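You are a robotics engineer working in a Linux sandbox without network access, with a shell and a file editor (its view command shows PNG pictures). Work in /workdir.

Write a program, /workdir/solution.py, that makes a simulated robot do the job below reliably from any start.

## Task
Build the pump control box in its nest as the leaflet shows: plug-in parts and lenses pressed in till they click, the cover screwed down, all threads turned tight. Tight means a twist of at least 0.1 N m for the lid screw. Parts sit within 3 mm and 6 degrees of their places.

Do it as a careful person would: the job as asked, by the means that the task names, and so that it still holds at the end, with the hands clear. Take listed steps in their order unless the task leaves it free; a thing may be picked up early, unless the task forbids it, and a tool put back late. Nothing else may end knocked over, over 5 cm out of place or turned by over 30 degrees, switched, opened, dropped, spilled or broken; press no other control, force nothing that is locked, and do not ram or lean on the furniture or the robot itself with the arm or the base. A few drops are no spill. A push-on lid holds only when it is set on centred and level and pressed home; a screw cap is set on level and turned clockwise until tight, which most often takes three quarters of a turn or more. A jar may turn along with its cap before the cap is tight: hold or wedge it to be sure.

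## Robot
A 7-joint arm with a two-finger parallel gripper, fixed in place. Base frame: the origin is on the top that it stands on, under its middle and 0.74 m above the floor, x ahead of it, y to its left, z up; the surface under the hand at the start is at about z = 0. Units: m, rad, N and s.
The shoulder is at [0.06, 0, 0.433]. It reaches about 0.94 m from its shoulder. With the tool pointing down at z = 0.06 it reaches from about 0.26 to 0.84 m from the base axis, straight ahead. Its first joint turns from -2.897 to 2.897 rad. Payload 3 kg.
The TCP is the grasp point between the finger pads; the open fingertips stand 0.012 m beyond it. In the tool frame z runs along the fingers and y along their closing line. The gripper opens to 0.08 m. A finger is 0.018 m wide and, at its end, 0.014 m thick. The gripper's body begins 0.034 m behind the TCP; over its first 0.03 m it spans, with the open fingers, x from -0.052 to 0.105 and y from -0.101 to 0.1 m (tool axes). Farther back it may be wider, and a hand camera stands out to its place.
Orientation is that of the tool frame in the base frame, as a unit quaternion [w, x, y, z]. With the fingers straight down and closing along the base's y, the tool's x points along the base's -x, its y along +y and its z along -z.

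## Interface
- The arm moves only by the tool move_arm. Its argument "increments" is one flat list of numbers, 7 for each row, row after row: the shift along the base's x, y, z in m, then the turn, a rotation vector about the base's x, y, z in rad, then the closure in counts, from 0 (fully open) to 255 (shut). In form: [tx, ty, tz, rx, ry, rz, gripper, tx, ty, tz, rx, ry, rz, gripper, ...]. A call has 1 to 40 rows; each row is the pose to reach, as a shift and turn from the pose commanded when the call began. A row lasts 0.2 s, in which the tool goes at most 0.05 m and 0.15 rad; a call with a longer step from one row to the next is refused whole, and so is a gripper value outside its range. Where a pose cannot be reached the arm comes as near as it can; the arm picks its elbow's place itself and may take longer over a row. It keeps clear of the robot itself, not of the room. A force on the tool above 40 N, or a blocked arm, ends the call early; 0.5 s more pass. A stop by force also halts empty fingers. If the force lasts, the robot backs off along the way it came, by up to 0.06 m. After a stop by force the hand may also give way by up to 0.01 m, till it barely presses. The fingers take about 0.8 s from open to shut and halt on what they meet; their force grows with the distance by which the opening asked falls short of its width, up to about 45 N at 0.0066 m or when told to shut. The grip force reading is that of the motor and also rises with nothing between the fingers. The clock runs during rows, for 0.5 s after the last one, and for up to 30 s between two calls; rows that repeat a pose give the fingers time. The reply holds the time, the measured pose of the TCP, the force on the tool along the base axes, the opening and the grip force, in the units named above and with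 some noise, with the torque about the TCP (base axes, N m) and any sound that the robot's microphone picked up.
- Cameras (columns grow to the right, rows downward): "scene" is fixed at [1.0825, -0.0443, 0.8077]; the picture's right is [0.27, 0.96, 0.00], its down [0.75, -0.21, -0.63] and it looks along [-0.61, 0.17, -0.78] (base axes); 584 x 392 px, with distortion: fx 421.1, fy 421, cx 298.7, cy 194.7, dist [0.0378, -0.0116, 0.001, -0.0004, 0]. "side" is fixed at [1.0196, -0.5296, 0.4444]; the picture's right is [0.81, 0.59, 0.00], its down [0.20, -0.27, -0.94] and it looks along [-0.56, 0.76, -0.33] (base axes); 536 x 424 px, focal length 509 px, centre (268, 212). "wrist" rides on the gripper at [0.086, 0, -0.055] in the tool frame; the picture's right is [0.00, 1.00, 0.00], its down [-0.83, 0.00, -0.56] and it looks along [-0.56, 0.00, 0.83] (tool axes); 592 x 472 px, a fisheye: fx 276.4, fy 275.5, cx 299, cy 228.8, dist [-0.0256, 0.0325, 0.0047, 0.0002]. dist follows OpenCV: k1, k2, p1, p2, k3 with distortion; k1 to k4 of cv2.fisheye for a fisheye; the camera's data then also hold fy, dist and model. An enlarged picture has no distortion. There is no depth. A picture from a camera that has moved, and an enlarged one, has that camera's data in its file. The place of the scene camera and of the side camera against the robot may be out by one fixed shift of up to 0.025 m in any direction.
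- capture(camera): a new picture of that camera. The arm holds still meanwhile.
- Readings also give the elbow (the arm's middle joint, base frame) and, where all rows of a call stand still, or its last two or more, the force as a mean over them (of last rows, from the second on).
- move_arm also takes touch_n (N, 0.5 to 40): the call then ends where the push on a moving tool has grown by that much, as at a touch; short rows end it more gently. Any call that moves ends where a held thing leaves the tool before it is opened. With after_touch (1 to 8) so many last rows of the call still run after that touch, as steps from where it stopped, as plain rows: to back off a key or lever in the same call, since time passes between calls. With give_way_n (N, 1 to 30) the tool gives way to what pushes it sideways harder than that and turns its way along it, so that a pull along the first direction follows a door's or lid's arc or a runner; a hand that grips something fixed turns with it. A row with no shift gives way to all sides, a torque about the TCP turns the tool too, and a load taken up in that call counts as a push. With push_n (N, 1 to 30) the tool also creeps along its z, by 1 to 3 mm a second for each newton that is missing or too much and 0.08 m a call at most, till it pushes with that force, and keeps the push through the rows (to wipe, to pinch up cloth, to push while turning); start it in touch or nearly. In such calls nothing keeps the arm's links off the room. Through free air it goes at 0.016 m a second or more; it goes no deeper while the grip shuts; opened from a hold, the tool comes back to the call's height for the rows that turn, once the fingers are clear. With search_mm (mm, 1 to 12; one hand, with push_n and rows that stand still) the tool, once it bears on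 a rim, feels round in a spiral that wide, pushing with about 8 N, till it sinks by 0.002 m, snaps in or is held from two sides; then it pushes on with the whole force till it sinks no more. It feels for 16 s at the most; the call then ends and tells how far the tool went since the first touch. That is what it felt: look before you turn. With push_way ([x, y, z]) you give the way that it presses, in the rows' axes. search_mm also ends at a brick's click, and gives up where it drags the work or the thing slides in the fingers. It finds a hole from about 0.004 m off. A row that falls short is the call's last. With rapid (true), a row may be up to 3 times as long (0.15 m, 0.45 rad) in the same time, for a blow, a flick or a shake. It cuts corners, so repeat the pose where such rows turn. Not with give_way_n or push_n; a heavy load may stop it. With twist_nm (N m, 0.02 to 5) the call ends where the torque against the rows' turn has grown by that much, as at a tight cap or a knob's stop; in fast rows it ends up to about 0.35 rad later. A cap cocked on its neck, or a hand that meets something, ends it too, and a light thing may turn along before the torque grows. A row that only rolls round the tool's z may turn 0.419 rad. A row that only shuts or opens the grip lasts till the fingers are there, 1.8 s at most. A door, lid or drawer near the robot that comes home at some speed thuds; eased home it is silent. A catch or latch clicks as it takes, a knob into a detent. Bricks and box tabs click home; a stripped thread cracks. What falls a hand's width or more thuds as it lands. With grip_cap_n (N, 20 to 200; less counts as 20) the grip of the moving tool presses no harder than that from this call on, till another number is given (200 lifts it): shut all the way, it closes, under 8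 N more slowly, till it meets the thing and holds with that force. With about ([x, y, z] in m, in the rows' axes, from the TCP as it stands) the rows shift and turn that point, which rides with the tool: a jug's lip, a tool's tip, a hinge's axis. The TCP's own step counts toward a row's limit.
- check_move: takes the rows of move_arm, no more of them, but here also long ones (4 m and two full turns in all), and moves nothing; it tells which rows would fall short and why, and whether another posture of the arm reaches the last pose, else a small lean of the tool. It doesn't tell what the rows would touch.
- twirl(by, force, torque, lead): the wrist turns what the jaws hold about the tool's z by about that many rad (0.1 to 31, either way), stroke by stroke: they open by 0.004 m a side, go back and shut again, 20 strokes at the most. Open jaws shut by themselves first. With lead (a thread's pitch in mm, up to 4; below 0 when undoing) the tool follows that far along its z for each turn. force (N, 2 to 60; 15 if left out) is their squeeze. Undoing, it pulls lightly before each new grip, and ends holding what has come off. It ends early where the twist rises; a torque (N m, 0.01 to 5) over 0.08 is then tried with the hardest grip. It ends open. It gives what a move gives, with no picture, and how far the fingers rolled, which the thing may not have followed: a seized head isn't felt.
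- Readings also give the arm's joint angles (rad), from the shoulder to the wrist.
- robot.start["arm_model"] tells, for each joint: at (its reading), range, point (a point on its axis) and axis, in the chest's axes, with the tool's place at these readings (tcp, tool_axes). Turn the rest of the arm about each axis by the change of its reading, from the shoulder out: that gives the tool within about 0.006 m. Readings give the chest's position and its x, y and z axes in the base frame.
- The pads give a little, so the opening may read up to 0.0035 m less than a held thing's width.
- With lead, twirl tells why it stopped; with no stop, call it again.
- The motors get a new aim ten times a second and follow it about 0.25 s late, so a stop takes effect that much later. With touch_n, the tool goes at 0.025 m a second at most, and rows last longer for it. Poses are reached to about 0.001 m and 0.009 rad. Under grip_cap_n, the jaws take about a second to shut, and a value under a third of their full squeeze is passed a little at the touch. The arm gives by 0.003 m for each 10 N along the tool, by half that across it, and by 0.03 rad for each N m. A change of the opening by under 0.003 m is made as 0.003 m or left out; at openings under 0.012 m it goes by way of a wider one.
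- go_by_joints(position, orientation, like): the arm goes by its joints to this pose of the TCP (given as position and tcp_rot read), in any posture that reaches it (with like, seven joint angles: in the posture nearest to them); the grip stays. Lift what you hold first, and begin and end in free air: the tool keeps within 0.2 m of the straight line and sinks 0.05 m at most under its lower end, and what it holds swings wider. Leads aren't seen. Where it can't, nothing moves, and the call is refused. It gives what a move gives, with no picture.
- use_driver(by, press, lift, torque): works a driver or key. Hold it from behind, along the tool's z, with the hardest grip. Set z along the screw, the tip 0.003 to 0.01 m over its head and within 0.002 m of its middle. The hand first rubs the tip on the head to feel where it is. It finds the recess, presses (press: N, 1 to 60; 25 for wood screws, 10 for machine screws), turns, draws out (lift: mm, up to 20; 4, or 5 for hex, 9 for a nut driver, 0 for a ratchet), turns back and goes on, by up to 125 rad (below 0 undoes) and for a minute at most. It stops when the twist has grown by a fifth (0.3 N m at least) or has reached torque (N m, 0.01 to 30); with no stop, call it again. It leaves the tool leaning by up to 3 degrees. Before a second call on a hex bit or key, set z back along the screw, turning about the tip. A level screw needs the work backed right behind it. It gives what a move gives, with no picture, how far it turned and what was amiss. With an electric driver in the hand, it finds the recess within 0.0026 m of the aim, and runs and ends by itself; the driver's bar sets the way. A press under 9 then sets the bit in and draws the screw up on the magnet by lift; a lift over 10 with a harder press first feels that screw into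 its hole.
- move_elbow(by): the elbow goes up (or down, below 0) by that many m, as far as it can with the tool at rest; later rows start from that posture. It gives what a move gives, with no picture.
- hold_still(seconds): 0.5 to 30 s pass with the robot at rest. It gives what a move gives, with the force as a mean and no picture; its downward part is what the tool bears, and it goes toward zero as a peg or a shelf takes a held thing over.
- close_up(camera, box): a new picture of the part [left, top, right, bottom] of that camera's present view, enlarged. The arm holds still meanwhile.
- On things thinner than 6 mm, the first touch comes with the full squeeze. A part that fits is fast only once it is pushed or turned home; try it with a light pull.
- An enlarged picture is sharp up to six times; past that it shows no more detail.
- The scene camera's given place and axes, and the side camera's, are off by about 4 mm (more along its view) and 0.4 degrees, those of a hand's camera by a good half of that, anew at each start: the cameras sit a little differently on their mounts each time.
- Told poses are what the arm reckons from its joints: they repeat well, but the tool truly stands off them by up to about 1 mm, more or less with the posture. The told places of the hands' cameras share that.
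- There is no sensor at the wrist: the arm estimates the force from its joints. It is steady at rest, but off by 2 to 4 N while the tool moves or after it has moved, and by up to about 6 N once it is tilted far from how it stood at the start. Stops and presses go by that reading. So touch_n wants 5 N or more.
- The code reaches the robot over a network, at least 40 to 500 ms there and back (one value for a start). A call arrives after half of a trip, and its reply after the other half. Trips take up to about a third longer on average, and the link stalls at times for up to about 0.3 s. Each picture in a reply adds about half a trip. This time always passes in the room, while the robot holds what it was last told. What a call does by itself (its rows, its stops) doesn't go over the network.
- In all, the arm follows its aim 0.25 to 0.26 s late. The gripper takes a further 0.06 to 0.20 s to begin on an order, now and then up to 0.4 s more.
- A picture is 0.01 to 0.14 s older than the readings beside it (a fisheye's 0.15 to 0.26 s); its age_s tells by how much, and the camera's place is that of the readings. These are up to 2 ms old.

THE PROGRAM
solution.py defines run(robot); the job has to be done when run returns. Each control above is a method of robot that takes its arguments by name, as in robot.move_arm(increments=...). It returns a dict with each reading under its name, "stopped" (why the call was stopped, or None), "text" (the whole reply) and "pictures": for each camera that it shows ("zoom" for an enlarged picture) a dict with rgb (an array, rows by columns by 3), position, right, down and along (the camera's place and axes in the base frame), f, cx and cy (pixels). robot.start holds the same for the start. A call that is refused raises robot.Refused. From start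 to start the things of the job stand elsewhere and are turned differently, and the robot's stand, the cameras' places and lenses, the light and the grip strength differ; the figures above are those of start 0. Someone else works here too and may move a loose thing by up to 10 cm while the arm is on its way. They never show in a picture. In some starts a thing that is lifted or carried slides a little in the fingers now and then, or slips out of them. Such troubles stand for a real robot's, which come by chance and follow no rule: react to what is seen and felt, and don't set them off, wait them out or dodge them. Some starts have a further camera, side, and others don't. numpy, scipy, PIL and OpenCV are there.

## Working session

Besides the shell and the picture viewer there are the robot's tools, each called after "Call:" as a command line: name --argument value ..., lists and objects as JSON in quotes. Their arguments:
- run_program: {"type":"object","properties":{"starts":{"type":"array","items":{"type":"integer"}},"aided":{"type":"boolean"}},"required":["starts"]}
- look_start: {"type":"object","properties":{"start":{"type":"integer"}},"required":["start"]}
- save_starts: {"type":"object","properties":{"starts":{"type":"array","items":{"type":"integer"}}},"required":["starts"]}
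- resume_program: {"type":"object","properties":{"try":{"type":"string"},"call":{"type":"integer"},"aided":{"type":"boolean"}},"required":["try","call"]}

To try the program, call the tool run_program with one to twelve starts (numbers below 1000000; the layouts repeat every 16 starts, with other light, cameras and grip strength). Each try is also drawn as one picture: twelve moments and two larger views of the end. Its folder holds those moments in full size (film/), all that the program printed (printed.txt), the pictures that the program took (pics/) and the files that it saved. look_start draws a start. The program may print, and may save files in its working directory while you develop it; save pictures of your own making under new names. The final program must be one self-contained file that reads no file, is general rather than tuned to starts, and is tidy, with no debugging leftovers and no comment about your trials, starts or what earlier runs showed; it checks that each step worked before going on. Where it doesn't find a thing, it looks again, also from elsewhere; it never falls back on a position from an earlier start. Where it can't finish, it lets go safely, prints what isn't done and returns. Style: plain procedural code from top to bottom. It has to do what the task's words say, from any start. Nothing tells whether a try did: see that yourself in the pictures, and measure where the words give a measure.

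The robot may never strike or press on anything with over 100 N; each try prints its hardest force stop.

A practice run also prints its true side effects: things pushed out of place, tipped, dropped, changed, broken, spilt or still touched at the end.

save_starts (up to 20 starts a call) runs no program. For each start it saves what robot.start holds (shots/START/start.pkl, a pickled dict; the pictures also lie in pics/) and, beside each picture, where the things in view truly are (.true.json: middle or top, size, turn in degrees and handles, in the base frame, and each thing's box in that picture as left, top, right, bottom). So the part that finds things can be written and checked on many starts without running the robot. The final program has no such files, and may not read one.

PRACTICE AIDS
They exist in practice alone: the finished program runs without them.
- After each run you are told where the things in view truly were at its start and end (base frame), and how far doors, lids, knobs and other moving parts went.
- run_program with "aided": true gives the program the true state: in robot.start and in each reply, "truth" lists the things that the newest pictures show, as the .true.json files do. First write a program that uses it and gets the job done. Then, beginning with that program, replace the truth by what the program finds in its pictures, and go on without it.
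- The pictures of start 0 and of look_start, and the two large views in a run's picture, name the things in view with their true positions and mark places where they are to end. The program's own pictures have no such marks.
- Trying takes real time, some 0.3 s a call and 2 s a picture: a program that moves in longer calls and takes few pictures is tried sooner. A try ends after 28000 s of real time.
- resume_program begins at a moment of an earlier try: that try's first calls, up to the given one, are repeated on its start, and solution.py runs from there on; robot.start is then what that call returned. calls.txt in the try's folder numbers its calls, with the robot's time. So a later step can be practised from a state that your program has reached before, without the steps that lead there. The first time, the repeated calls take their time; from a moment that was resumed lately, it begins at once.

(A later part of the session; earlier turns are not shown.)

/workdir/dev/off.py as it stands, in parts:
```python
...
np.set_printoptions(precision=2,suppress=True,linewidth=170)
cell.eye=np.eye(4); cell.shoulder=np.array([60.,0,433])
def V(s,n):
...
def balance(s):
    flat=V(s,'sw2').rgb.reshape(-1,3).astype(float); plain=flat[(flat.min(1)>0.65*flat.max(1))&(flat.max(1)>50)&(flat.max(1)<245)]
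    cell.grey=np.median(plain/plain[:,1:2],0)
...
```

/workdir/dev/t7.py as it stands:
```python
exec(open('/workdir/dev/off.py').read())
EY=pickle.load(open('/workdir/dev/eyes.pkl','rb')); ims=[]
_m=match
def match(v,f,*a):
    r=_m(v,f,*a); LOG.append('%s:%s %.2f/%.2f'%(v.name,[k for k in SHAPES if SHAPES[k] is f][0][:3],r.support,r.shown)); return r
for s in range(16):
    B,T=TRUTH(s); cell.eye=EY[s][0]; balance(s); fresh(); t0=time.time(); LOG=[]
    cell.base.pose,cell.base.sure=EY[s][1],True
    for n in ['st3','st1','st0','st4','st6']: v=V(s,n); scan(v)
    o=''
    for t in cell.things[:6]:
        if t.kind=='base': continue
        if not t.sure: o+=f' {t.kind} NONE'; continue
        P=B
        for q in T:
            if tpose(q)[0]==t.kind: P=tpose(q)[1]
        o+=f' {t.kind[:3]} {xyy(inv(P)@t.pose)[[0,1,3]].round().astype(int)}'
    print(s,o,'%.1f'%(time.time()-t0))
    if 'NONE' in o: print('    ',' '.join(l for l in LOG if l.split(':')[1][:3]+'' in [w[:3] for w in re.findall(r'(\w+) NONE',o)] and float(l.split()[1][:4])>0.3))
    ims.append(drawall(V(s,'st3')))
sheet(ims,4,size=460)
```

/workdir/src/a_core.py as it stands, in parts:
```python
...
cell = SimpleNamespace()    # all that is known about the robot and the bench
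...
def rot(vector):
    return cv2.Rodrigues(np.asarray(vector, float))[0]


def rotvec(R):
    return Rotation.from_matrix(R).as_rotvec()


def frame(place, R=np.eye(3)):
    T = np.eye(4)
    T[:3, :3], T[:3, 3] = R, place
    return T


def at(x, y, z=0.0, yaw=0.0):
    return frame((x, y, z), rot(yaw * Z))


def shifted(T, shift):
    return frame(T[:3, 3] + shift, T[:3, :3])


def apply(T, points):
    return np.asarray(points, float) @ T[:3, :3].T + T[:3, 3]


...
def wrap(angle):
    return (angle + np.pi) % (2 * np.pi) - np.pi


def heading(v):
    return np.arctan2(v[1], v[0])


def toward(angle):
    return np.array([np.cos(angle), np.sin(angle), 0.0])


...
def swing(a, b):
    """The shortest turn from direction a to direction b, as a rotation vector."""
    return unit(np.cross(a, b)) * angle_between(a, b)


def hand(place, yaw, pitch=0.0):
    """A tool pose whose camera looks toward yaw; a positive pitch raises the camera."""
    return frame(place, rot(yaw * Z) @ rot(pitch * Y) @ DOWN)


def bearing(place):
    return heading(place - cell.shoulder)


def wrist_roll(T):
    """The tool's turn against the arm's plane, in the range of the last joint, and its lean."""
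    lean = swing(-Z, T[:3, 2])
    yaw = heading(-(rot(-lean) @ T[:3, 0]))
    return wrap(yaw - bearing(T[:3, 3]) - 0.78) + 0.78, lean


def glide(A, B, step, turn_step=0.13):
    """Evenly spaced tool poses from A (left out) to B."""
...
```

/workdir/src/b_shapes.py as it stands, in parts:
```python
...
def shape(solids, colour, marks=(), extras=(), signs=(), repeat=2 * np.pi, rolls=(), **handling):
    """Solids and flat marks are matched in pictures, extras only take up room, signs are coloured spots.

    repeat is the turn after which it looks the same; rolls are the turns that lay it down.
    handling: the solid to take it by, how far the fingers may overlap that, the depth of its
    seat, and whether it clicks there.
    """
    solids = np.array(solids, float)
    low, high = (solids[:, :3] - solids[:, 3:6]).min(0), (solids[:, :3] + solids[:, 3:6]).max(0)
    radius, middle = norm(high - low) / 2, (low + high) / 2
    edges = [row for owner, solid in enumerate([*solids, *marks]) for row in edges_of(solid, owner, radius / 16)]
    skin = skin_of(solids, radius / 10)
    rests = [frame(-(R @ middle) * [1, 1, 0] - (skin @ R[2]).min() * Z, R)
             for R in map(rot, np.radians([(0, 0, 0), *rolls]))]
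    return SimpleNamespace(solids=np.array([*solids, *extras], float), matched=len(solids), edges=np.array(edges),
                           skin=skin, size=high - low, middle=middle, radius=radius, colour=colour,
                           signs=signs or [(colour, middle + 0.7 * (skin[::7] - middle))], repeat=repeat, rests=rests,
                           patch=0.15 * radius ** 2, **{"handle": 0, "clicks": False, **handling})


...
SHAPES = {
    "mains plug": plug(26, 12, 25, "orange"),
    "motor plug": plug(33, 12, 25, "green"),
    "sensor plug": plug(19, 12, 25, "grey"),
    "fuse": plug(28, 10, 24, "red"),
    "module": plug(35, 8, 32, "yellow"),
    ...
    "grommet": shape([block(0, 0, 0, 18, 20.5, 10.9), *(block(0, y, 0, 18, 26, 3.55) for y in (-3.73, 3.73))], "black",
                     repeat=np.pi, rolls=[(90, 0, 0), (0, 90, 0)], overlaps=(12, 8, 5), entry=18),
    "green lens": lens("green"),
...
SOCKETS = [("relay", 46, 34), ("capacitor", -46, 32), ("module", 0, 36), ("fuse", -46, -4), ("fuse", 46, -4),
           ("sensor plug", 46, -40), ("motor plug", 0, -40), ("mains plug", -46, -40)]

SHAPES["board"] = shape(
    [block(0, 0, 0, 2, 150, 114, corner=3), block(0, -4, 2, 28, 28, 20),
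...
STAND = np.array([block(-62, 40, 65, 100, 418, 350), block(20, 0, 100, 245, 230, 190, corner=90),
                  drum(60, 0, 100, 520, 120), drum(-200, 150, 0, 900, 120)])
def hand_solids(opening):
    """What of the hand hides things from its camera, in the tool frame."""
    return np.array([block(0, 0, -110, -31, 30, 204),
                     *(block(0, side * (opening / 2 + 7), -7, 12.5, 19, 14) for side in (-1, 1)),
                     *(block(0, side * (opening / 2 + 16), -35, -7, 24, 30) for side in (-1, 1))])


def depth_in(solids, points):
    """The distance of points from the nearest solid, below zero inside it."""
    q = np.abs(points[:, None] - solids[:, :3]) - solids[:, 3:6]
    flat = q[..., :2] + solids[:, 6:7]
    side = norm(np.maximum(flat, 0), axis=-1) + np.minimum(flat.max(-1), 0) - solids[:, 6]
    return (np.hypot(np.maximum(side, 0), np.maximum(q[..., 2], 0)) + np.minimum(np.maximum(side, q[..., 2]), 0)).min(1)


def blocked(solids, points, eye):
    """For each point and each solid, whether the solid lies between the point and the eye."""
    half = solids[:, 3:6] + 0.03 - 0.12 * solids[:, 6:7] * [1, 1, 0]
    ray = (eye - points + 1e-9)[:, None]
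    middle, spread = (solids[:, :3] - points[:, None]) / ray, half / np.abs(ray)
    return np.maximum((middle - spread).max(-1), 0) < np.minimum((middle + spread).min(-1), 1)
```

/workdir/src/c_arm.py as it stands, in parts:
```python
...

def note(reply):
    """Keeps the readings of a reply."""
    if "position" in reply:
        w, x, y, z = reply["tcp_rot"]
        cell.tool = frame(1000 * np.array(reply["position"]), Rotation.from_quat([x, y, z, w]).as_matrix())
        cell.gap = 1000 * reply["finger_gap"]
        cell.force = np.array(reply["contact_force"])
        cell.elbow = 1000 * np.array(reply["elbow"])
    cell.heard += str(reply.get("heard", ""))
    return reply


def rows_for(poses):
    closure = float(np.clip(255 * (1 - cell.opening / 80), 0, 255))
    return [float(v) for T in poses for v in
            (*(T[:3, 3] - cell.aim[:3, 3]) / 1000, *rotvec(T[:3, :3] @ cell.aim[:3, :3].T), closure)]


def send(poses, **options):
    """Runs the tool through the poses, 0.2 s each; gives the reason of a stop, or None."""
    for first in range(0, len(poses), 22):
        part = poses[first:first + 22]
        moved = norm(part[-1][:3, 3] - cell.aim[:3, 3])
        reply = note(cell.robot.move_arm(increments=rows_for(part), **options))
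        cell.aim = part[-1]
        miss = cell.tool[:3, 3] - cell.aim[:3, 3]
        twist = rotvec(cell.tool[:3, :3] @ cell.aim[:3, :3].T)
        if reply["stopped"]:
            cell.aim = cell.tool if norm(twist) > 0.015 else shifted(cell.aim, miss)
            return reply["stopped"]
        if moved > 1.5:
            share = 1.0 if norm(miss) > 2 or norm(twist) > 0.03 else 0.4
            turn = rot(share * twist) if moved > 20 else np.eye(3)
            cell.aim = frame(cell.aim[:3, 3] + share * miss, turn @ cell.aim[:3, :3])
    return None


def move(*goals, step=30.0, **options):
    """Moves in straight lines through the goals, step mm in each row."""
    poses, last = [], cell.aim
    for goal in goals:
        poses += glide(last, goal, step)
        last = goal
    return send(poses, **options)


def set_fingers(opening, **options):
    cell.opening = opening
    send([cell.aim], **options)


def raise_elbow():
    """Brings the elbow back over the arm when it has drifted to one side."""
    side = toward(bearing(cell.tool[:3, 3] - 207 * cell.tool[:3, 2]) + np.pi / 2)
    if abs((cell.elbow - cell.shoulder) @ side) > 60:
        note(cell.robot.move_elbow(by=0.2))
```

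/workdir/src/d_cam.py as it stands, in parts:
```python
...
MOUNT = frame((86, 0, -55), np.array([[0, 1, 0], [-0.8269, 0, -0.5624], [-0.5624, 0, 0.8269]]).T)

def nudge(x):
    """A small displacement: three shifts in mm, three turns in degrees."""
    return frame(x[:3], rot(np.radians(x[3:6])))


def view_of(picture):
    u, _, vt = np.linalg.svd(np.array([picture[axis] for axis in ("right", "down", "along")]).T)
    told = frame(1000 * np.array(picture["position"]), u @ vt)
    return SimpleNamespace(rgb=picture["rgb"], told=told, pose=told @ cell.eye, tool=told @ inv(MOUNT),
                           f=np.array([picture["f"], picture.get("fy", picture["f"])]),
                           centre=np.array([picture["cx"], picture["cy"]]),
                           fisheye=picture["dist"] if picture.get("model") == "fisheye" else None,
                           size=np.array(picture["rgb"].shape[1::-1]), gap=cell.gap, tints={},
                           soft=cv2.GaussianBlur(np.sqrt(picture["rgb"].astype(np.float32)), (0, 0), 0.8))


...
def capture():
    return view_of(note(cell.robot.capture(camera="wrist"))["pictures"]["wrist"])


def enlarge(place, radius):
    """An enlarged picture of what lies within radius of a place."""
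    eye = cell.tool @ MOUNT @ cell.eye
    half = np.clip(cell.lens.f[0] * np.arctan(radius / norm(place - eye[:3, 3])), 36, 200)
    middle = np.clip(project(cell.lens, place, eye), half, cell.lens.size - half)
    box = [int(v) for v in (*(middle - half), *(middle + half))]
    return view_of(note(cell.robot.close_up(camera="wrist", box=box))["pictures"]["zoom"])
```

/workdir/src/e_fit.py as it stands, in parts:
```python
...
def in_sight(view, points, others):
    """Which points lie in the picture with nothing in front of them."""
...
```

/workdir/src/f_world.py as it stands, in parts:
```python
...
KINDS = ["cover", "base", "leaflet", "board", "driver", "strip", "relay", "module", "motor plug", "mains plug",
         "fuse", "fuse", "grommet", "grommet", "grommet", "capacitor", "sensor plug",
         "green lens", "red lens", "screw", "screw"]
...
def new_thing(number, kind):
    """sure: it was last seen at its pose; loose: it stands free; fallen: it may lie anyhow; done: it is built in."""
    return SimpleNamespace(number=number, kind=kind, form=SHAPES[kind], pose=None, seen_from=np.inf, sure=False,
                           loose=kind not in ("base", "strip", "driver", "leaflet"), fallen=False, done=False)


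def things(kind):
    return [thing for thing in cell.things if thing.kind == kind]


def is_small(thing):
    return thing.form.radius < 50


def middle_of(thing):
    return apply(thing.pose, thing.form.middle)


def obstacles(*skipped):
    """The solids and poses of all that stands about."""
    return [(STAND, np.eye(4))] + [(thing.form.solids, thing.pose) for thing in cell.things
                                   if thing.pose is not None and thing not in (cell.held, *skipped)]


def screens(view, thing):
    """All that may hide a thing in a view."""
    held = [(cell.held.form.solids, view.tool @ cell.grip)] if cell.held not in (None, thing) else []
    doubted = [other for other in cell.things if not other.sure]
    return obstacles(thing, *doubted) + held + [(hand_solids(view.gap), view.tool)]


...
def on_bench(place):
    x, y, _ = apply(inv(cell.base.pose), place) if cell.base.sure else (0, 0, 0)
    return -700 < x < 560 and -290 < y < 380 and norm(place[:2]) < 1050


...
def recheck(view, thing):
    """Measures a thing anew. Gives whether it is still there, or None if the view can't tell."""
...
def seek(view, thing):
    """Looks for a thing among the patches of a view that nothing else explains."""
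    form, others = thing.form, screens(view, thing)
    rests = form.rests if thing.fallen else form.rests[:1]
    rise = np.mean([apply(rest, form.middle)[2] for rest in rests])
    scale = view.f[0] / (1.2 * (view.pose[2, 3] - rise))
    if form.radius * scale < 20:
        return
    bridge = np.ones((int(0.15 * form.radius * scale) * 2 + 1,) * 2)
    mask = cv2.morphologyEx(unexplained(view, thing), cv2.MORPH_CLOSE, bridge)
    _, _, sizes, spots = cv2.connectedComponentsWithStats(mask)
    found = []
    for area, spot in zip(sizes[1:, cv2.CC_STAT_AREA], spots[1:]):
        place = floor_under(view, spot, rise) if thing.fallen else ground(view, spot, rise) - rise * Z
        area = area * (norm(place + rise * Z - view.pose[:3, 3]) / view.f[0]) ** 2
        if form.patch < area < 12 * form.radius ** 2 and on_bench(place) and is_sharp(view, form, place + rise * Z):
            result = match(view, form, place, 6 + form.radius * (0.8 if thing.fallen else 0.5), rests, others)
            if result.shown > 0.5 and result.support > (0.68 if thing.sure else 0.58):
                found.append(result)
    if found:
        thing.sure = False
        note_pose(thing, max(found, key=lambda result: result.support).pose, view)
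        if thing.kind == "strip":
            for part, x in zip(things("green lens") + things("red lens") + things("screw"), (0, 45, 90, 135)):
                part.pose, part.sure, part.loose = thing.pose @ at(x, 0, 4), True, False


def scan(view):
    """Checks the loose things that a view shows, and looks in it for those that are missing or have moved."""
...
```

```bash
cd /workdir; python3 - <<'E'
p='/workdir/src/f_world.py'; s=open(p).read()
s=s.replace('''            if result.shown > 0.5 and result.support > (0.68 if thing.sure else 0.58):
''','''            signed = in_sight(view, apply(result.pose, form.signs[-1][1]), others).mean() > 0.5
            if signed and result.shown > 0.5 and result.support > (0.68 if thing.sure else 0.58):
''')
s=s.replace('''fallen=False, done=False)''','''fallen=False, done=False,
                           spoilt=[])''')
s=s.replace('''    """sure: it was last seen at its pose; loose: it stands free; fallen: it may lie anyhow; done: it is built in."""
''','''    """sure: it was last seen at its pose; loose: it stands free; fallen: it may lie anyhow; done: it is built in;
    spoilt: the tool poses from which taking it went wrong."""
''')
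s=s.replace("return -700 < x < 560","return -640 < x < 560")
open(p,'w').write(s)

p='/workdir/src/b_shapes.py'; s=open(p).read()
s=s.replace('''**{"handle": 0, "clicks": False, **handling})''','''**{"handle": 0, "clicks": False, "squeeze": 200, **handling})''')
s=s.replace('''    handling: the solid to take it by, how far the fingers may overlap that, the depth of its
    seat, and whether it clicks there.''','''    handling: the solid to take it by, how far the fingers may overlap that and how hard they
    may squeeze, the depth of its seat, and whether it clicks there.''')
s=s.replace("overlaps=(12, 8, 5), entry=18)","overlaps=(12, 8, 5), squeeze=20, entry=18)")
open(p,'w').write(s)

p='/workdir/src/d_cam.py'; s=open(p).read()
a=s.index('MOUNT = '); b=s.index('def nudge')
s=s[:a]+s[b:]
s=s.replace('''def view_of(picture):
    u, _, vt = np.linalg.svd(np.array([picture[axis] for axis in ("right", "down", "along")]).T)
    told = frame(1000 * np.array(picture["position"]), u @ vt)
''','''def told_pose(picture):
    u, _, vt = np.linalg.svd(np.array([picture[axis] for axis in ("right", "down", "along")]).T)
    return frame(1000 * np.array(picture["position"]), u @ vt)


def view_of(picture):
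    told = told_pose(picture)
''').replace("inv(MOUNT)","inv(cell.mount)").replace("@ MOUNT @","@ cell.mount @")
open(p,'w').write(s)

p='/workdir/src/c_arm.py'; s=open(p).read()
a=s.index('def send'); b=s.index('def raise_elbow')
s=s[:a]+'''def send(poses, **options):
    """Runs the tool through the poses, 0.2 s each; gives the reason of a stop, or None."""
    for first in range(0, len(poses), 22):
        part = poses[first:first + 22]
        moved = norm(part[-1][:3, 3] - cell.aim[:3, 3])
        reply = note(cell.robot.move_arm(increments=rows_for(part), **options))
        cell.aim = part[-1]
        miss = cell.tool[:3, 3] - cell.aim[:3, 3]
        twist = rotvec(cell.tool[:3, :3] @ cell.aim[:3, :3].T)
        if reply["stopped"] or "push_n" in options:
            cell.aim = cell.tool if norm(twist) > 0.015 else shifted(cell.aim, miss)
            return reply["stopped"]
        if moved > 1.5:
            share = 1.0 if norm(miss) > 2 or norm(twist) > 0.03 else 0.4
            turn = rot(share * twist) if moved > 20 else np.eye(3)
            cell.aim = frame(cell.aim[:3, 3] + share * miss, turn @ cell.aim[:3, :3])
    return None


def move(*goals, step=30.0, **options):
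    """Moves in straight lines through the goals, step mm in each row, and rests a moment at each."""
    poses, last = [], cell.aim
    for goal in goals:
        poses += glide(last, goal, step) + [goal]
        last = goal
    stop = send(poses, **options)
    if stop:
        raise Setback(stop)


def apart(A, B):
    """How far two tool poses differ, a radian counting as 50 mm."""
    return norm(A[:3, 3] - B[:3, 3]) + 50 * norm(rotvec(A[:3, :3] @ B[:3, :3].T))


def backed(tool, distance):
    return tool @ at(0, 0, -distance)


def settle(goal):
    """Brings the tool exactly over a goal. Small moves up and down shake off the joints' friction."""
    move(goal, step=8)
    for attempt in range(6):
        if norm((cell.tool - goal)[:2, 3]) < 0.35:
            break
        move(shifted(goal, 2 * (1 - attempt % 2) * Z))


def press(force, rounds=7, **options):
    """Creeps down with that force till the tool sinks no more."""
    for _ in range(rounds):
        height = cell.tool[2, 3]
        stop = send([cell.aim] * 9, push_n=force, push_way=[0, 0, -1], **options)
        if stop or height - cell.tool[2, 3] < 1.5:
            break


def set_fingers(opening, **options):
    cell.opening = opening
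    send([cell.aim], **options)


'''+s[b:]
s=s.replace('''def note(reply):''','''class Setback(Exception):
    """A step has not worked out."""


def note(reply):''')
open(p,'w').write(s)
E
cat > src/g_plan.py <<'E'


# ---------------------------------------------------------------- room and reach

def balls_along(profile, half_width):
    """Balls (x, y, z, radius) on a profile of (x, height over the TCP), drawn out along the tool's y."""
    corners = np.array(profile, float)
    line = np.unique(np.vstack([np.linspace(a, b, 2 + int(norm(b - a) / 12)) for a, b in zip(corners, corners[1:])]), axis=0)
    return [(x, y, -height, 2.5) for x, height in line for y in np.linspace(-half_width, half_width, int(half_width / 4.5))]


BODY = np.array([*balls_along([(-30, 100), (-30, 60), (-21, 44), (-13, 35), (13, 35), (21, 44), (30, 60), (30, 100)], 102),
                 *balls_along([(-53, 85), (-53, 44), (-28, 44)], 18),
                 *balls_along([(30, 75), (80, 47), (107, 63.5), (116, 87)], 20), (0, 0, -150, 62), (0, 0, -215, 75)])
FINGER = np.array([(x, share * np.interp(height, (6.3, 22.7), (14, 25.5)), -height, 0) for x in np.linspace(-9, 9, 5)
                   for height in (-12, -7, -1, 6, 10, 14, 18, 23, 29) for share in (0, 0.5, 1)])
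HOVER = 55
PITCHES = np.radians([0, 10, -10, 20, -20, 28, -28, 34, -34, 45, 56])


def room_round(points, radii, skipped):
    """The least distance, up to 30 mm, between balls and what stands about."""
    least = 30.0
    for solids, T in obstacles(*skipped):
        local = apply(inv(T), points)
        low, high = (solids[:, :3] - solids[:, 3:6]).min(0), (solids[:, :3] + solids[:, 3:6]).max(0)
        near = np.maximum(low - local, local - high).max(1) < radii + least
        if near.any():
            least = min(least, (depth_in(solids, local[near]) - radii[near]).min())
    return least


def hand_room(tool, opening, *skipped):
    finger = FINGER + [0, opening / 2, 0, 0]
    balls = np.r_[BODY, finger, finger * [1, -1, 1, 1]]
    points = apply(tool, balls[:, :3])
    over_bench = (points[:, 2] - balls[:, 3]).min()
    return min(room_round(points, balls[:, 3], skipped), 3 * over_bench)


def load_room(thing, pose):
    return room_round(apply(pose, thing.form.skin), np.zeros(len(thing.form.skin)), [thing])


def strain(tool):
    """Below zero where the arm takes a tool pose with ease, its elbow up."""
    roll = wrist_roll(tool)[0]
    flange = backed(tool, 207)[:3, 3] - cell.shoulder
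    out = toward(heading(flange))
    outward, aside = np.arcsin(tool[:3, 2] @ out), np.arcsin(tool[:3, 2] @ np.cross(Z, out))
    far, high = norm(flange[:2]) - 88 * np.cos(outward), flange[2] - 88 * np.sin(outward)
    span = np.hypot(far, high)
    forearm = np.arctan2(far, -high) - np.arccos(min((392.8 ** 2 + span ** 2 - 326.7 ** 2) / (2 * 392.8 * span), 1))
    bend = forearm - outward - 0.212
    return max((span - 700) / 200, (215 - span) / 200, -1.85 - roll, roll - 3.4, -0.48 - bend,
               abs(aside) - 0.3 - 1.2 * max(bend, 0))


def travel(goal, opening=None):
    """Goes to a tool pose by the lowest way that is clear, for the hand and for what it holds."""
    def room(tool):
        load = load_room(cell.held, tool @ cell.grip) if cell.held else 30
        return min(hand_room(tool, max(cell.gap, cell.opening)), load)

    def lifted(tool, height):
        return shifted(tool, max(height - tool[2, 3], 0) * Z)

    if opening is not None:
        cell.opening = opening
    start = cell.aim
    need, ease = min(15, room(start) - 1.5, room(goal) - 1.5), max(0.05, strain(start), strain(goal)) + 0.01
    half = glide(start, goal, 10)
    half = half[len(half) // 2]
    outside = shifted(half, max(430 - norm((half[:3, 3] - cell.shoulder)[:2]), 0) * toward(bearing(half[:3, 3])))
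    for height, detour in itertools.product(range(60, 401, 20), ([], [outside])):
        corners = [lifted(T, height) for T in (start, *detour, goal)] + [goal]
        corners = [B for A, B in zip([start] + corners, corners) if apart(A, B) > 0.01]
        poses = [T for A, B in zip([start] + corners, corners) for T in glide(A, B, 18)]
        if all(strain(T) < ease for T in poses) and all(room(T) > need for T in poses):
            move(*corners, goal, step=30 if cell.held else 45)
            raise_elbow()
            if apart(cell.tool, goal) > 4:
                move(goal, goal)
            if apart(cell.tool, goal) > 4:
                raise Setback("the arm does not reach its pose")
            return
    raise Setback("there is no clear way for the hand")


def look_at(place, height, facing):
    """Brings the camera to see a place from above, looking about toward facing. Gives whether it could."""
    ring = place + 60 * np.array([toward(angle) for angle in range(6)])
    options = []
    for turn, slant in itertools.product(np.arange(-1.6, 3.3, 0.4), (0.36, 0.6, 0.15)):
        yaw = bearing(place) + turn
        tool = hand(place * [1, 1, 0] + (86 - slant * (height + 55 - place[2])) * toward(yaw) + height * Z, yaw)
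        if strain(tool) < 0 and hand_room(tool, cell.opening) > 15:
            eye = (tool @ cell.mount)[:3, 3]
            hidden = np.any([blocked(solids, apply(inv(T), ring), apply(inv(T), eye)).any(1)
                             for solids, T in obstacles() if solids[:, 2].max() > 90], 0)
            options.append((abs(wrap(yaw - facing)) + 3 * abs(slant - 0.36) + 3 * hidden.mean(), len(options), tool))
    if options:
        travel(min(options)[2])
    return bool(options)


# ---------------------------------------------------------------- choosing a grip

def posture(pose):
    """0 for a thing that stands upright, 1 for one that lies, 2 for one on its head."""
    return int(round(1 - pose[2, 2]))


def lowest(thing, pose):
    return apply(pose, thing.form.skin)[:, 2].min()


def pad_middle(height, pitch):
    """How far toward the hand from its tip a pitched pad has its middle, at a height over that tip."""
    slope = abs(np.sin(pitch)) + 1e-6
    return np.sign(pitch) * (height * slope + (np.clip(-height / slope, -9, 9) + 9) / 2) / np.cos(pitch)


def grips_for(thing):
    """The ways to take a thing, the best first."""
    form, R, lying = thing.form, thing.pose[:3, :3], posture(thing.pose) == 1
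    solid = form.solids[form.handle]
    middle = apply(thing.pose, solid[:3])
    top, floor = middle[2] + abs(R[2]) @ solid[3:6], lowest(thing, thing.pose)
    if posture(thing.pose) == 2:
        top = floor + form.size[2]
    widths = form.size if is_small(thing) else 2 * solid[3:6]
    if form.repeat:
        ways = [(heading(R[:, k]) + side * np.pi / 2, widths[k]) for k in (0, 1) for side in (-1, 1)
                if abs(R[2, k]) < 0.7 and widths[k] < 60]
    else:
        ways = [(heading(R[:, 2]) + turn, widths[0]) for turn in np.arange(0, 6.2, np.pi if lying else np.pi / 12)]
    depths = form.overlaps if posture(thing.pose) == 0 else (min(top - floor, 22), min(top - floor, 22) - 4)
    grips = []
    for (yaw, width), pitch, depth, aside in itertools.product(ways, PITCHES, depths, (0, -4, 4, -8, 8)):
        if aside and ((not form.repeat and not lying) or abs(aside) > 0.62 * abs(toward(yaw) @ R) @ solid[3:6]):
            continue
        tips = max(top - depth, floor + 1.5 + 9 * abs(np.sin(pitch)))
        touch = max(middle[2], floor + 4) if lying else (top + tips) / 2
        place = middle + (aside - pad_middle(touch - tips, pitch)) * toward(yaw)
        tool = backed(hand([*place[:2], tips], yaw, pitch), 12)
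        cost = (3 * abs(pitch) + (depths[0] - depth) / 8 + abs(aside) / 5 + (width - widths[1]) / 8
                + 0.15 * abs(wrist_roll(tool)[0] - wrist_roll(cell.tool)[0])
                + sum(2 / (1 + apart(tool, other) / 10) for other in thing.spoilt))
        if strain(tool) < 0 and strain(backed(tool, HOVER)) < 0:
            grips.append(SimpleNamespace(cost=cost, tool=tool, yaw=yaw, pitch=pitch, width=width, depth=depth,
                                         hold=inv(tool) @ thing.pose))
    return sorted(grips, key=lambda grip: grip.cost)


def seatings(thing, grip, host, seat):
    """The ways to put a thing into its seat. One that clicks may be let go a little short of it."""
    if grip.pitch or posture(thing.pose):
        return []
    turns = np.arange(0, 6.2, thing.form.repeat or np.pi / 12)
    return [SimpleNamespace(cost=short, host=host, place=seat @ at(0, 0, 0, turn), short=short, final=True)
            for short in ((0, 5) if thing.form.clicks and grip.depth < 8 else (0,)) for turn in turns]


def free_spots(thing):
    """Places on the bench in front of the nest with room all round, the nearest first."""
    spots = apply(cell.base.pose, [(x, y, 0) for x in range(-250, 351, 40) for y in (-150, -195)])
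    spots = [spot for spot in spots if 350 < norm((spot - cell.shoulder)[:2]) < 580
             and room_round(spot[None] + 10 * Z, np.array([thing.form.radius]), [thing]) > 20]
    return sorted(spots, key=lambda spot: norm(spot - thing.pose[:3, 3]))


def stagings(thing, grip, spots, wanted):
    """The ways to set a thing down in the wanted posture, so that it is handy for the next grip."""
    options = []
    for quarter, spare, turn in itertools.product((0, 1, -1), (0, 0.1, 0.2), np.arange(-2, 5) * np.pi / 4):
        pitch = grip.pitch + quarter * (np.pi / 2 - spare)
        pose = hand(np.zeros(3), turn, pitch) @ grip.hold
        foot = abs(toward(turn) @ pose[:3, :3]) @ (thing.form.size - 3) / thing.form.size[2]
        if (abs(pitch) > 1.1 or posture(pose) != wanted or spare > 0.55 * foot * abs(quarter)
                or (wanted == 1 and pose[0, 2] < 0.9) or (wanted == 2 and abs(np.sin(turn)) > 0.1)):
            continue
        if thing.kind == "screw" and wanted == 0:
            cover = things("cover")[0]
            for hole, short in itertools.product(() if spare else HOLES, (0, 4, 8)):
                if room_round(apply(cover.pose @ hole, [22 * Z]), np.zeros(1), [thing]) > 0:
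                    R = cover.pose[:3, :3].T @ rot(bearing(cover.pose[:3, 3]) * Z) @ rot(swing(pose[:3, 2], Z)) @ pose[:3, :3]
                    options.append(SimpleNamespace(cost=short, host=cover, place=frame(hole[:3, 3], R), short=short, final=False))
            continue
        pose = shifted(pose, -apply(pose, thing.form.middle) * [1, 1, 0] - lowest(thing, pose) * Z)
        options += [SimpleNamespace(cost=rank + 30 * spare, host=None, place=at(*spot, bearing(spot)) @ pose, short=0, final=False)
                    for rank, spot in enumerate(spots[:6])]
    return options


def release_width(width):
    return max(width + 3.3, 12.5)


def end_pose(way, hold, lift=0.0):
    """The tool pose that holds a thing lift mm over its place."""
    place = way.place if way.host is None else way.host.pose @ way.place
    return shifted(place, lift * Z) @ inv(hold)


def choose_grip(thing, host, seat):
    """A grip with room for the fingers, and where it takes the thing: to its seat if it can, else to a handier place."""
    def can_take(grip, need):
        return (all(hand_room(backed(grip.tool, back), grip.width + 2 * need + 4, thing) > need for back in (0, 12, 30, HOVER))
                and all(load_room(thing, backed(grip.tool, back) @ grip.hold) > 1 for back in (20, 38, HOVER)))

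    def can_put(grip, way, need):
        tool = end_pose(way, grip.hold, way.short)
        return all(hand_room(backed(tool, back), release_width(grip.width), thing) > need for back in (0, 12, 30, HOVER))

    grips, spots = grips_for(thing), free_spots(thing)
    for wanted in (None, *range(max(posture(thing.pose) - 1, 0), posture(thing.pose) + 1)):
        for need in (4, 2, 0.6):
            for grip in grips:
                ways = seatings(thing, grip, host, seat) if wanted is None else stagings(thing, grip, spots, wanted)
                if not ways or not can_take(grip, max(need, 1.5)):
                    continue
                roll = wrist_roll(grip.tool)[0]
                ways = [way for way in ways if strain(end_pose(way, grip.hold)) < 0]
                for way in sorted(ways, key=lambda way: way.cost + abs(wrist_roll(end_pose(way, grip.hold))[0] - roll)):
                    if can_put(grip, way, need):
                        grip.opening = grip.width + 2 * max(need, 1.5) + 4
                        return grip, way
    return None, None
E
cat > src/h_job.py <<'E'


# ---------------------------------------------------------------- looking round

# Places to look at, in the nest's frame, and the way to look at each, in degrees.
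WIDE_LOOKS = [(0, 200, 90), (-230, 60, 150), (-470, 90, 180), (310, 30, 0), (130, -130, 0), (-230, -130, 180)]
NEAR_LOOKS = [(330, -100, 0), (270, 70, 0), (140, -130, 0), (-200, -140, 180), (-20, -180, 90), (-230, 60, 150),
              (0, 0, 90), (0, 160, 90), (-420, -100, 180), (-470, 120, 180), (470, -130, 0), (450, 150, 0)]


def missing():
    return [thing for thing in cell.things if not thing.sure]


def ring_of_views(height, turns):
    """Pictures of the base from several sides."""
    middle, views = middle_of(cell.base), []
    for turn in turns:
        yaw = bearing(middle) + turn
        tool = hand(middle * [1, 1, 0] + (95 - 0.3 * height) * toward(yaw) + height * Z, yaw)
        if strain(tool) < 0 and hand_room(tool, cell.opening) > 15:
            travel(tool)
            views.append(enlarge(middle, 135))
    return views


def calibrate(views):
    """Fits the base, either way round, and the camera's place on the hand to the pictures."""
    others = [(STAND, np.eye(4))]
    result = max((fit(views, cell.base.form, cell.base.pose @ at(0, 0, 0, turn), (5, 5, 0.3, 0, 0, 3), (6, 4, 3, 2, 1, 1, 0.6, 0.6),
                      others, eye_slack=(2, 2, 2, 0.1, 0.1, 0.1)) for turn in (0, np.pi)), key=lambda result: result.support)
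    cell.base.sure = result.support > 0.6
    if cell.base.sure:
        cell.base.pose, cell.eye = result.pose, result.eye


def find_nest():
    """Sweeps over the bench till the base shows. Gives the pictures that confirmed it."""
    move(shifted(cell.aim, (380 - cell.aim[2, 3]) * Z))
    for distance, angle in itertools.product((420, 560), np.radians([15, -20, 50, -55, 85])):
        travel(hand(cell.shoulder * [1, 1, 0] + distance * toward(angle) + 380 * Z, angle))
        seek(capture(), cell.base)
        if cell.base.sure:
            views = ring_of_views(305, (-1.5, 0.8, 3.0))
            calibrate(views)
        if cell.base.sure:
            return views
        cell.base.pose = None
    raise Setback("the base is not to be seen")


def look_round(looks, is_sought, radius=None, height=310):
    """Goes from look to look, and again from other sides, till nothing that is sought is missing."""
    for turn, (x, y, facing) in itertools.product((0, 100, -100), looks):
        if not any(map(is_sought, missing())):
            return
        place = apply(cell.base.pose, (x + 0.3 * turn, y, 0))
        if look_at(place, height, heading(cell.base.pose[:3, 0]) + np.radians(facing + turn)):
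            scan(enlarge(place, radius) if radius else capture())
    lost = [thing.kind for thing in missing() if is_sought(thing)]
    if lost:
        raise Setback("not to be seen: " + ", ".join(lost))


def survey():
    views = find_nest()
    look_round(WIDE_LOOKS, lambda thing: not is_small(thing))
    look_round(NEAR_LOOKS, is_small, radius=150)
    calibrate(views + ring_of_views(130, (3.0, 1.5, 0, -1.5)))
    if not cell.base.sure:
        raise Setback("the base is not where it was seen")


def find(thing):
    """Looks for a thing round where it was last, from several sides, and then all over the bench."""
    place, facing = middle_of(thing) * [1, 1, 0], heading(-cell.tool[:3, 0])
    for height, radius, turn in ((170, 110, 0), (170, 110, 1.6), (260, 150, 3.2), (170, 110, -1.6)):
        if not thing.sure and look_at(place, height, facing + turn):
            scan(enlarge(place, radius) if is_small(thing) else capture())
    thing.fallen |= not thing.sure
    looks = sorted(NEAR_LOOKS, key=lambda look: norm(apply(cell.base.pose, (*look[:2], 0)) - place))
    look_round(looks, lambda other: other is thing, radius=140 if is_small(thing) else None, height=250)


# ---------------------------------------------------------------- taking and putting

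def view_for(thing, place):
    return enlarge(place, 85) if is_small(thing) else capture()


def shove_out(thing):
    """Pushes a thing out from under the robot's stand, with the fingertips behind its handle."""
    solid = thing.form.solids[thing.form.handle]
    options = []
    for side, flip, pitch, skew in itertools.product((1, -1), (0, np.pi), (0, 0.25, 0.5), (0, 0.3, -0.3)):
        out = side * thing.pose[:3, 1]
        tips = apply(thing.pose, solid[:3]) - (solid[4] + 13) * out - 2 * Z
        tool = backed(hand(tips + 7 * np.sin(pitch) * Z, heading(out) + flip, pitch * np.cos(flip)), 12)
        shift = 45 * toward(heading(out) + skew)
        poses = [backed(tool, HOVER), backed(tool, 25), tool, shifted(tool, shift)]
        room = min(hand_room(T, 40, thing) for T in poses)
        if room > 3 and max(map(strain, poses)) < 0:
            gain = load_room(thing, shifted(thing.pose, shift + 40 * Z))
            options.append((-min(room, 10) - min(gain, 15) + 5 * pitch + 8 * abs(skew), len(options), poses))
    if not options:
        raise Setback("there is no room to take it")
    above, _, tool, end = min(options)[2]
    travel(above, 40)
    move(tool, step=5, touch_n=8)
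    thing.pose = shifted(thing.pose, 0.9 * (end - tool)[:3, 3])
    move(end, step=5, touch_n=15)
    move(shifted(end, 0.1 * (tool - end)[:3, 3]), shifted(end, 0.1 * (tool - end)[:3, 3] + HOVER * Z), step=15)
    thing.sure = False
    find(thing)


def take(thing, host, seat):
    """Picks a thing up after a last look at it. Gives where it is to go."""
    looked_from = None
    for _ in range(8):
        grip, way = choose_grip(thing, host, seat)
        if grip is None and not is_small(thing):
            shove_out(thing)
            continue
        if grip is None:
            raise Setback("there is no room to take it")
        above = backed(grip.tool, HOVER)
        if looked_from is not None and apart(looked_from, above) < 25:
            break
        travel(above, grip.opening)
        view, looked_from = view_for(thing, middle_of(thing)), above
        scan(view)
        thing.sure = thing.sure and (thing.loose or recheck(view, thing) is not False)
        if not thing.sure:
            find(thing)
    else:
        raise Setback("no grip holds good")
    thing.spoilt.append(grip.tool)
    cell.opening = grip.opening
    move(above, step=10)
    move(grip.tool, step=5, touch_n=8)
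    if apart(cell.tool, grip.tool) > 3.5:
        raise Setback("the hand does not reach it")
    miss = apply(inv(grip.tool), cell.tool[:3, 3])
    set_fingers(0, grip_cap_n=thing.form.squeeze)
    if not -4 < cell.gap - grip.width < 2:
        raise Setback("the fingers have not found it")
    thing.spoilt.pop()
    cell.held, cell.grip, cell.width, thing.loose = thing, shifted(grip.hold, -miss * [1, 0, 1]), grip.width, True
    move(above, step=12)
    return way


def is_holding():
    return cell.held is not None and cell.opening == 0 and cell.gap > cell.width - 4


def let_go():
    """Opens the fingers a little and draws the hand back."""
    thing, cell.held = cell.held, None
    thing.pose, thing.seen_from = cell.tool @ cell.grip, np.inf
    set_fingers(release_width(cell.width))
    move(backed(cell.aim, 12), step=4)
    move(backed(cell.aim, HOVER - 12), step=20)


def line_up(thing, way):
    """Measures the thing in the fingers and its host below in one picture, and brings it just over its place."""
    view = view_for(thing, apply(cell.tool, 45 * Z))
    hand_only = [(hand_solids(view.gap), view.tool)]
    result = max((fit([view], thing.form, view.tool @ shifted(cell.grip, slide * Z), (1, 0.3, 2, 0.3, 2, 0.3),
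                      (3, 2, 1, 1, 0.6, 0.6), hand_only, view.tool[:3, :3]) for slide in (0, 4)), key=lambda result: result.support)
    if result.support > 0.5:
        cell.grip = inv(view.tool) @ result.pose
    result = fit([view], way.host.form, way.host.pose, (0.7, 0.7, 0.5, 0, 0, 0.4), (2, 1, 0.6, 0.6), screens(view, way.host))
    if result.support > 0.5 and result.shown > 0.15:
        way.host.pose = result.pose
    settle(end_pose(way, cell.grip, thing.form.entry + 3))


def standing_proud(way):
    """How far the thing in the fingers is from the bottom of its place."""
    return cell.tool[2, 3] - end_pose(way, cell.grip)[2, 3]


def feel_in(thing, way):
    """Lowers a thing lightly into its place, feeling round for the opening if it lands on the rim."""
    if way.final:
        press(6)
    else:
        send(glide(cell.aim, end_pose(way, cell.grip, way.short), 2), touch_n=6)
    if standing_proud(way) > thing.form.entry - 1.5 and is_holding():
        press(9, rounds=1, search_mm=3)
    if not is_holding():
        raise Setback("it has left the fingers")
    if standing_proud(way) > thing.form.entry - 1.5:
        raise Setback("it does not go in")


def set_aside(thing, way):
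    """Sets the thing in the fingers down for a better grip, and sees how it has come to rest."""
    tool = end_pose(way, cell.grip, way.short)
    travel(shifted(tool, HOVER * Z))
    if way.host:
        line_up(thing, way)
        feel_in(thing, way)
    else:
        move(shifted(tool, 8 * Z), step=12)
        if send(glide(cell.aim, shifted(tool, -1.0 * Z), 1.5), touch_n=5):
            send([shifted(cell.aim, 0.7 * Z)])
    let_go()
    if way.host:
        thing.pose, thing.loose = way.host.pose @ way.place, False
    else:
        rest = max(thing.form.rests, key=lambda rest: abs(rest[2, :3]) @ abs(thing.pose[2, :3]) + rest[2, 2] * thing.pose[2, 2])
        pose = frame(np.zeros(3), rot(swing(thing.pose[:3, :3] @ (np.sign(thing.pose[2, :3]) * abs(rest[2, :3])), Z)) @ thing.pose[:3, :3])
        thing.pose = shifted(pose, (middle_of(thing) - apply(pose, thing.form.middle)) * [1, 1, 0] - lowest(thing, pose) * Z)


# ---------------------------------------------------------------- building in

def height_over_seat(thing, seat):
    """Looks at a thing in its seat. Gives how far it stands over it, or None if it is not there."""
    view = view_for(thing, apply(seat, thing.form.middle))
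    slack = (0.3, 0.3, 3, 0.5, 0.5, 0.5) if is_small(thing) else (1, 1, 2, 1, 1, 1)
    result = max((fit([view], thing.form, shifted(seat, lift * Z), slack, (2, 1.5, 1, 0.6, 0.6), screens(view, thing))
                  for lift in (0, 4)), key=lambda result: result.support)
    offsets = apply(result.pose, thing.form.skin) - apply(seat, thing.form.skin)
    if result.support < 0.45 or norm(offsets.mean(0)[:2]) > 2.5:
        return None
    if not is_small(thing):
        thing.pose = result.pose
    return offsets[:, 2].max() if not is_small(thing) else offsets[:, 2].mean()


def push_home(force):
    for push in (min(force, 16), force):
        if "snap" not in cell.heard:
            press(push, rounds=2)
    press(3, rounds=1)


def press_with_fingertips(thing, seat):
    top = apply(seat, thing.form.solids[thing.form.handle][:3]) * [1, 1, 0] + (seat[2, 3] + thing.form.size[2] + 12) * Z
    tools = [hand(top, heading(seat[:3, 0]) + turn * np.pi / 2) for turn in range(4)]
    tool = min((T for T in tools if strain(T) < 0), key=lambda T: apart(T, cell.tool) / 100 - min(hand_room(T, 0, thing), 8))
    travel(shifted(tool, HOVER * Z), 0)
    settle(shifted(tool, 11 * Z))
    press(6)
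    push_home(30 if thing.form.clicks else 15)
    move(shifted(tool, HOVER * Z), step=15)


def screw_down(thing, seat):
    """Turns the screw that stands in its hole till it is tight, with its head down on the cover."""
    set_fingers(16)
    cell.held, thing.pose, thing.loose = None, seat, False
    settle(hand(seat[:3, 3] * [1, 1, 0] + cell.tool[2, 3] * Z, heading(-cell.aim[:3, 0])))
    height = cell.tool[2, 3]
    for _ in range(6):
        reply = note(cell.robot.twirl(by=25, force=20, torque=0.2, lead=1.0))
        cell.aim = cell.tool
        if "torque asked" in str(reply["stopped"]) or "too hard" in str(reply["stopped"]):
            break
    else:
        raise Setback("it does not come tight")
    cell.opening = cell.gap
    sunk = height - cell.tool[2, 3]
    move(backed(cell.aim, HOVER), step=10)
    return sunk


def set_in(thing, way):
    travel(end_pose(way, cell.grip, HOVER))
    line_up(thing, way)
    seat, cell.heard = way.host.pose @ way.place, ""
    feel_in(thing, way)
    if thing.kind == "screw":
        press(3, rounds=1)
        screw_down(thing, seat)
        seat = shifted(seat, -4 * Z)
    else:
        push_home(6 if way.short else 30 if thing.form.clicks else 12)
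        let_go()
    thing.pose, thing.loose = seat, False
    for _ in range(3):
        proud = height_over_seat(thing, seat)
        if "snap" in cell.heard if thing.form.clicks else proud is not None and proud < 1.5:
            thing.done = True
            return
        if proud is None or thing.kind == "screw":
            break
        press_with_fingertips(thing, seat)
    thing.sure, thing.loose, thing.fallen = False, True, True
    raise Setback("it is not home")


def recover(thing):
    """After a setback: frees the hand, and gets clear of the work."""
    if cell.held and not is_holding():
        thing.pose, cell.held = cell.tool @ cell.grip, None
        thing.sure, thing.fallen = False, True
    if not cell.held and cell.opening == 0:
        set_fingers(cell.gap + 5)
    if cell.tool[2, 3] < 150:
        send(glide(cell.aim, backed(cell.aim, 40), 10))
    if cell.held:
        held = SimpleNamespace(pitch=np.arcsin(-cell.tool[2, 0]), hold=cell.grip)
        ways = [way for way in stagings(thing, held, free_spots(thing), posture(cell.tool @ cell.grip))
                if strain(end_pose(way, cell.grip)) < 0 and hand_room(end_pose(way, cell.grip, way.short), cell.width + 4) > 1]
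        if not ways:
            raise Setback("there is no place to set it down")
        set_aside(thing, min(ways, key=lambda way: way.cost + apart(end_pose(way, cell.grip), cell.tool) / 50))


def build_in(kind, host, seat):
    thing = min((thing for thing in things(kind) if not thing.done), key=lambda thing: norm((thing.pose - host.pose @ seat)[:3, 3]))
    hindered = False
    for _ in range(12):
        try:
            if hindered:
                recover(thing)
            hindered = False
            if not thing.sure:
                find(thing)
            way = take(thing, host, seat)
            if way.final:
                set_in(thing, way)
                return
            set_aside(thing, way)
        except Setback as trouble:
            print(f"{kind}: {trouble}")
            hindered = True
    raise Setback(f"the {kind} cannot be built in")


def begin(robot):
    picture = robot.start["pictures"]["wrist"]
    cell.robot, cell.heard, cell.held, cell.opening, cell.eye = robot, "", None, 80, np.eye(4)
    note(robot.start)
    cell.aim, cell.mount = cell.tool, inv(cell.tool) @ told_pose(picture)
    cell.shoulder = 1000 * np.array(robot.start["chest position"]) + 60 * X
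    cell.lens = view_of(picture)
    pixels = picture["rgb"].reshape(-1, 3).astype(float)
    plain = pixels[(pixels.min(1) > 0.65 * pixels.max(1)) & (pixels.max(1) > 50) & (pixels.max(1) < 245)]
    cell.grey = np.median(plain / plain[:, 1:2], 0)
    cell.things = [new_thing(number, kind) for number, kind in enumerate(KINDS)]
    cell.base = things("base")[0]


def run(robot):
    begin(robot)
    base, board, cover = (things(kind)[0] for kind in ("base", "board", "cover"))
    steps = [*(("grommet", base, at(x, -74.5, 14)) for x in (-46, 0, 46)), ("board", base, at(0, 8, 20)),
             *((kind, board, at(x, y, 2)) for kind, x, y in SOCKETS), ("cover", base, at(0, 0, 32)),
             *(("screw", cover, hole) for hole in HOLES),
             ("green lens", cover, at(-26, -48, 36)), ("red lens", cover, at(26, -48, 36))]
    try:
        survey()
        while steps:
            build_in(*steps[0])
            steps.pop(0)
        print("The box is built.")
    except (Setback, robot.Refused) as trouble:
        print(f"Stopped, as {trouble}. Not built in: {', '.join(step[0] for step in steps)}.")
    send(glide(cell.aim, shifted(cell.aim, max(200 - cell.aim[2, 3], 0) * Z), 20))
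E
python3 - <<'E'
p='/workdir/src/b_shapes.py'; s=open(p).read()
s=s.replace('''SHAPES["board"] = shape(''','''HOLES = [at(x, 0, 26) for x in (-86, 86)]    # in the cover: where a screw stands before it is turned

SHAPES["board"] = shape(''')
open(p,'w').write(s)
p='/workdir/dev/off.py'; s=open(p).read()
s=s.replace("cell.eye=np.eye(4); cell.shoulder","cell.mount=frame((86, 0, -55), np.array([[0, 1, 0], [-0.8269, 0, -0.5624], [-0.5624, 0, 0.8269]]).T); cell.eye=np.eye(4); cell.shoulder",1)
open(p,'w').write(s)
E
python3 dev/t7.py | cut -c1-130 | sed -n '7p;16p'
python3 - <<'E'
exec(open('/workdir/dev/off.py').read())
for s in (0,1,5,14):
    st=pickle.load(open(f'/workdir/shots/{s}/start.pkl','rb')); cell.heard=''; note(st); M=inv(cell.tool)@told_pose(st['pictures']['wrist']); balance(s); g=cell.grey
    class R: start=st
    begin(R); print(s,M[:3,3],M[:3,2],st['chest position'],cell.tool[:3,3],g,cell.grey,st['pictures']['wrist']['f'])
print([k for k in st])
E
```

```text
3  cov [ 1 -1  0] lea [-100  213    8] boa [3 0 0] dri [ 410   20 -180] str [178  35   0] 3.5
10  cov [0 0 0] lea [ 22 302  19] boa [ 3 -2  0] driver NONE str [178  35   0] 3.1
0 [ 85.    0.  -55.1] [-0.56  0.    0.83] [-0.0001, 0.0, 0.4329] [506.3 238.9 258.3] [0.9  1.   1.03] [0.9  1.   1.03] 276.4
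1 [ 85.51  -0.63 -55.13] [-0.56 -0.    0.83] [0.0002, -0.0001, 0.433] [ 430.6 -156.9  330.3] [1.01 1.   0.99] [1. 1. 1.] 276.4
5 [ 85.01  -0.16 -55.63] [-0.56 -0.    0.83] [-0.0, -0.0001, 0.4331] [301.3 436.  269.2] [1.03 1.   0.92] [1.03 1.   0.92] 276.4
14 [ 85.31  -0.5  -55.03] [-0.56  0.    0.83] [0.0001, -0.0001, 0.4329] [ 467.8 -126.7  324.7] [1.   1.   0.95] [0.99 1.   0.98] 276.4
['stopped', 'text', 't', 'position', 'tcp_rot', 'contact_force', 'ft_torque', 'finger_gap', 'grasp_force', 'joint angles', 'elbow', 'chest position', 'chest axes', 'pictures', 'arm_model']
```

```bash
cd /workdir; python3 - <<'E'
import pickle
for s in (0,1,5):
    st=pickle.load(open(f'/workdir/shots/{s}/start.pkl','rb')); p=st['pictures']['wrist']; print(st['position'],st['tcp_rot'],p['position'],p['right'],p['along'])
E
ls data/0/pics | head; cat data/0/pics/$(ls data/0/pics | grep json | sed -n 5p); head -12 data/0/calls.txt | cut -c1-200; python3 dev/t7.py | grep -A1 NONE | cut -c1-200
```

```text
[0.5063, 0.2389, 0.2583] [0.0, 0.0, 1.0, 0.0] [0.4213 0.2389 0.3134] [-1.5e-03  1.0e+00 -2.0e-04] [ 5.624e-01  7.000e-04 -8.269e-01]
[0.4306, -0.1569, 0.3303] [-0.001, 0.002, 1.0, 0.001] [ 0.3452 -0.1573  0.3856] [3.5e-03 1.0e+00 9.0e-04] [ 0.5589 -0.0013 -0.8292]
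[0.3013, 0.436, 0.2692] [-0.001, 0.001, 1.0, 0.001] [0.2164 0.4359 0.325 ] [0.0025 1.     0.0017] [ 0.5607  0.     -0.828 ]
000_scene.json
000_scene.png
000_side.json
000_side.png
000_wrist.json
000_wrist.png
003_wrist.json
003_wrist.png
006_wrist.json
006_wrist.png
{"position": [0.3837, 0.0872, 0.435], "right": [-0.26, 0.9656, 0.0], "down": [0.7993, 0.2151, 0.5611], "along": [0.5418, 0.1459, -0.8277], "f": 276.4, "cx": 299.0, "cy": 228.8, "fy": 275.5, "dist": [-0.0256, 0.0325, 0.0047, 0.0002], "model": "fisheye", "age_s": 0.171}1 1.6 s move_arm
2 4.4 s move_arm
3 4.6 s capture
4 7.0 s move_arm
5 7.1 s capture
6 9.3 s move_arm
7 9.5 s capture
8 11.8 s move_arm
9 11.9 s capture
10 15.4 s move_arm
11 15.5 s capture
12 17.6 s move_arm
0  cov [1 2 0] lea [-26 240  -2] boa [1 1 0] driver NONE str [179  34   0] 3.5
     st4:dri 0.72/1.00 st6:dri 0.70/1.00
1  cov [ 0 -3  0] lea [ 42 232  -4] boa [-1 -2  0] driver NONE str [177  34   0] 3.4
     st3:dri 0.59/0.76 st4:dri 0.73/1.00 st6:dri 0.68/1.00
2  cov [-2  1  0] lea [  8 221 -11] boa [1 0 0] driver NONE str [177  35   0] 5.1
     st4:dri 0.68/1.00 st6:dri 0.78/1.00
--
4  cov [1 0 0] lea [ -4 243 -14] boa [0 0 0] driver NONE str [178  33   0] 3.4
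     st4:dri 0.70/1.00 st6:dri 0.69/1.00
--
9  cov [ 1 -1  0] lea [-48 232   9] boa [1 1 0] driver NONE str [178  35   0] 3.5
     st4:dri 0.69/1.00 st6:dri 0.73/1.00
10  cov [0 0 0] lea [ 22 302  19] boa [ 3 -2  0] driver NONE str [178  35   0] 3.4
     st4:dri 0.72/1.00 st6:dri 0.68/1.00
11  cov [-2  1  0] lea [ 72 296   4] boa [-1  0  0] driver NONE str [176  36   0] 4.1
     st4:dri 0.69/1.00 st6:dri 0.75/1.00
--
13  cov [-1  0  0] lea [-80 240  12] boa [0 0 0] driver NONE str [177  33   0] 4.0
     st0:dri 0.46/0.60 st4:dri 0.74/1.00 st6:dri 0.75/1.00
14  cov [2 0 0] lea [-98 230  -9] boa [2 1 1] driver NONE str [176  34   0] 4.1
     st3:dri 0.47/0.56 st4:dri 0.71/1.00 st6:dri 0.69/1.00
15  cov [-2  2  0] lea [-19 208  -3] boa [-1  3 -1] driver NONE str [178  37  -1] 4.5
     st3:dri 0.72/0.55 st3:dri 0.69/0.77 st4:dri 0.63/1.00 st6:dri 0.74/1.00
```

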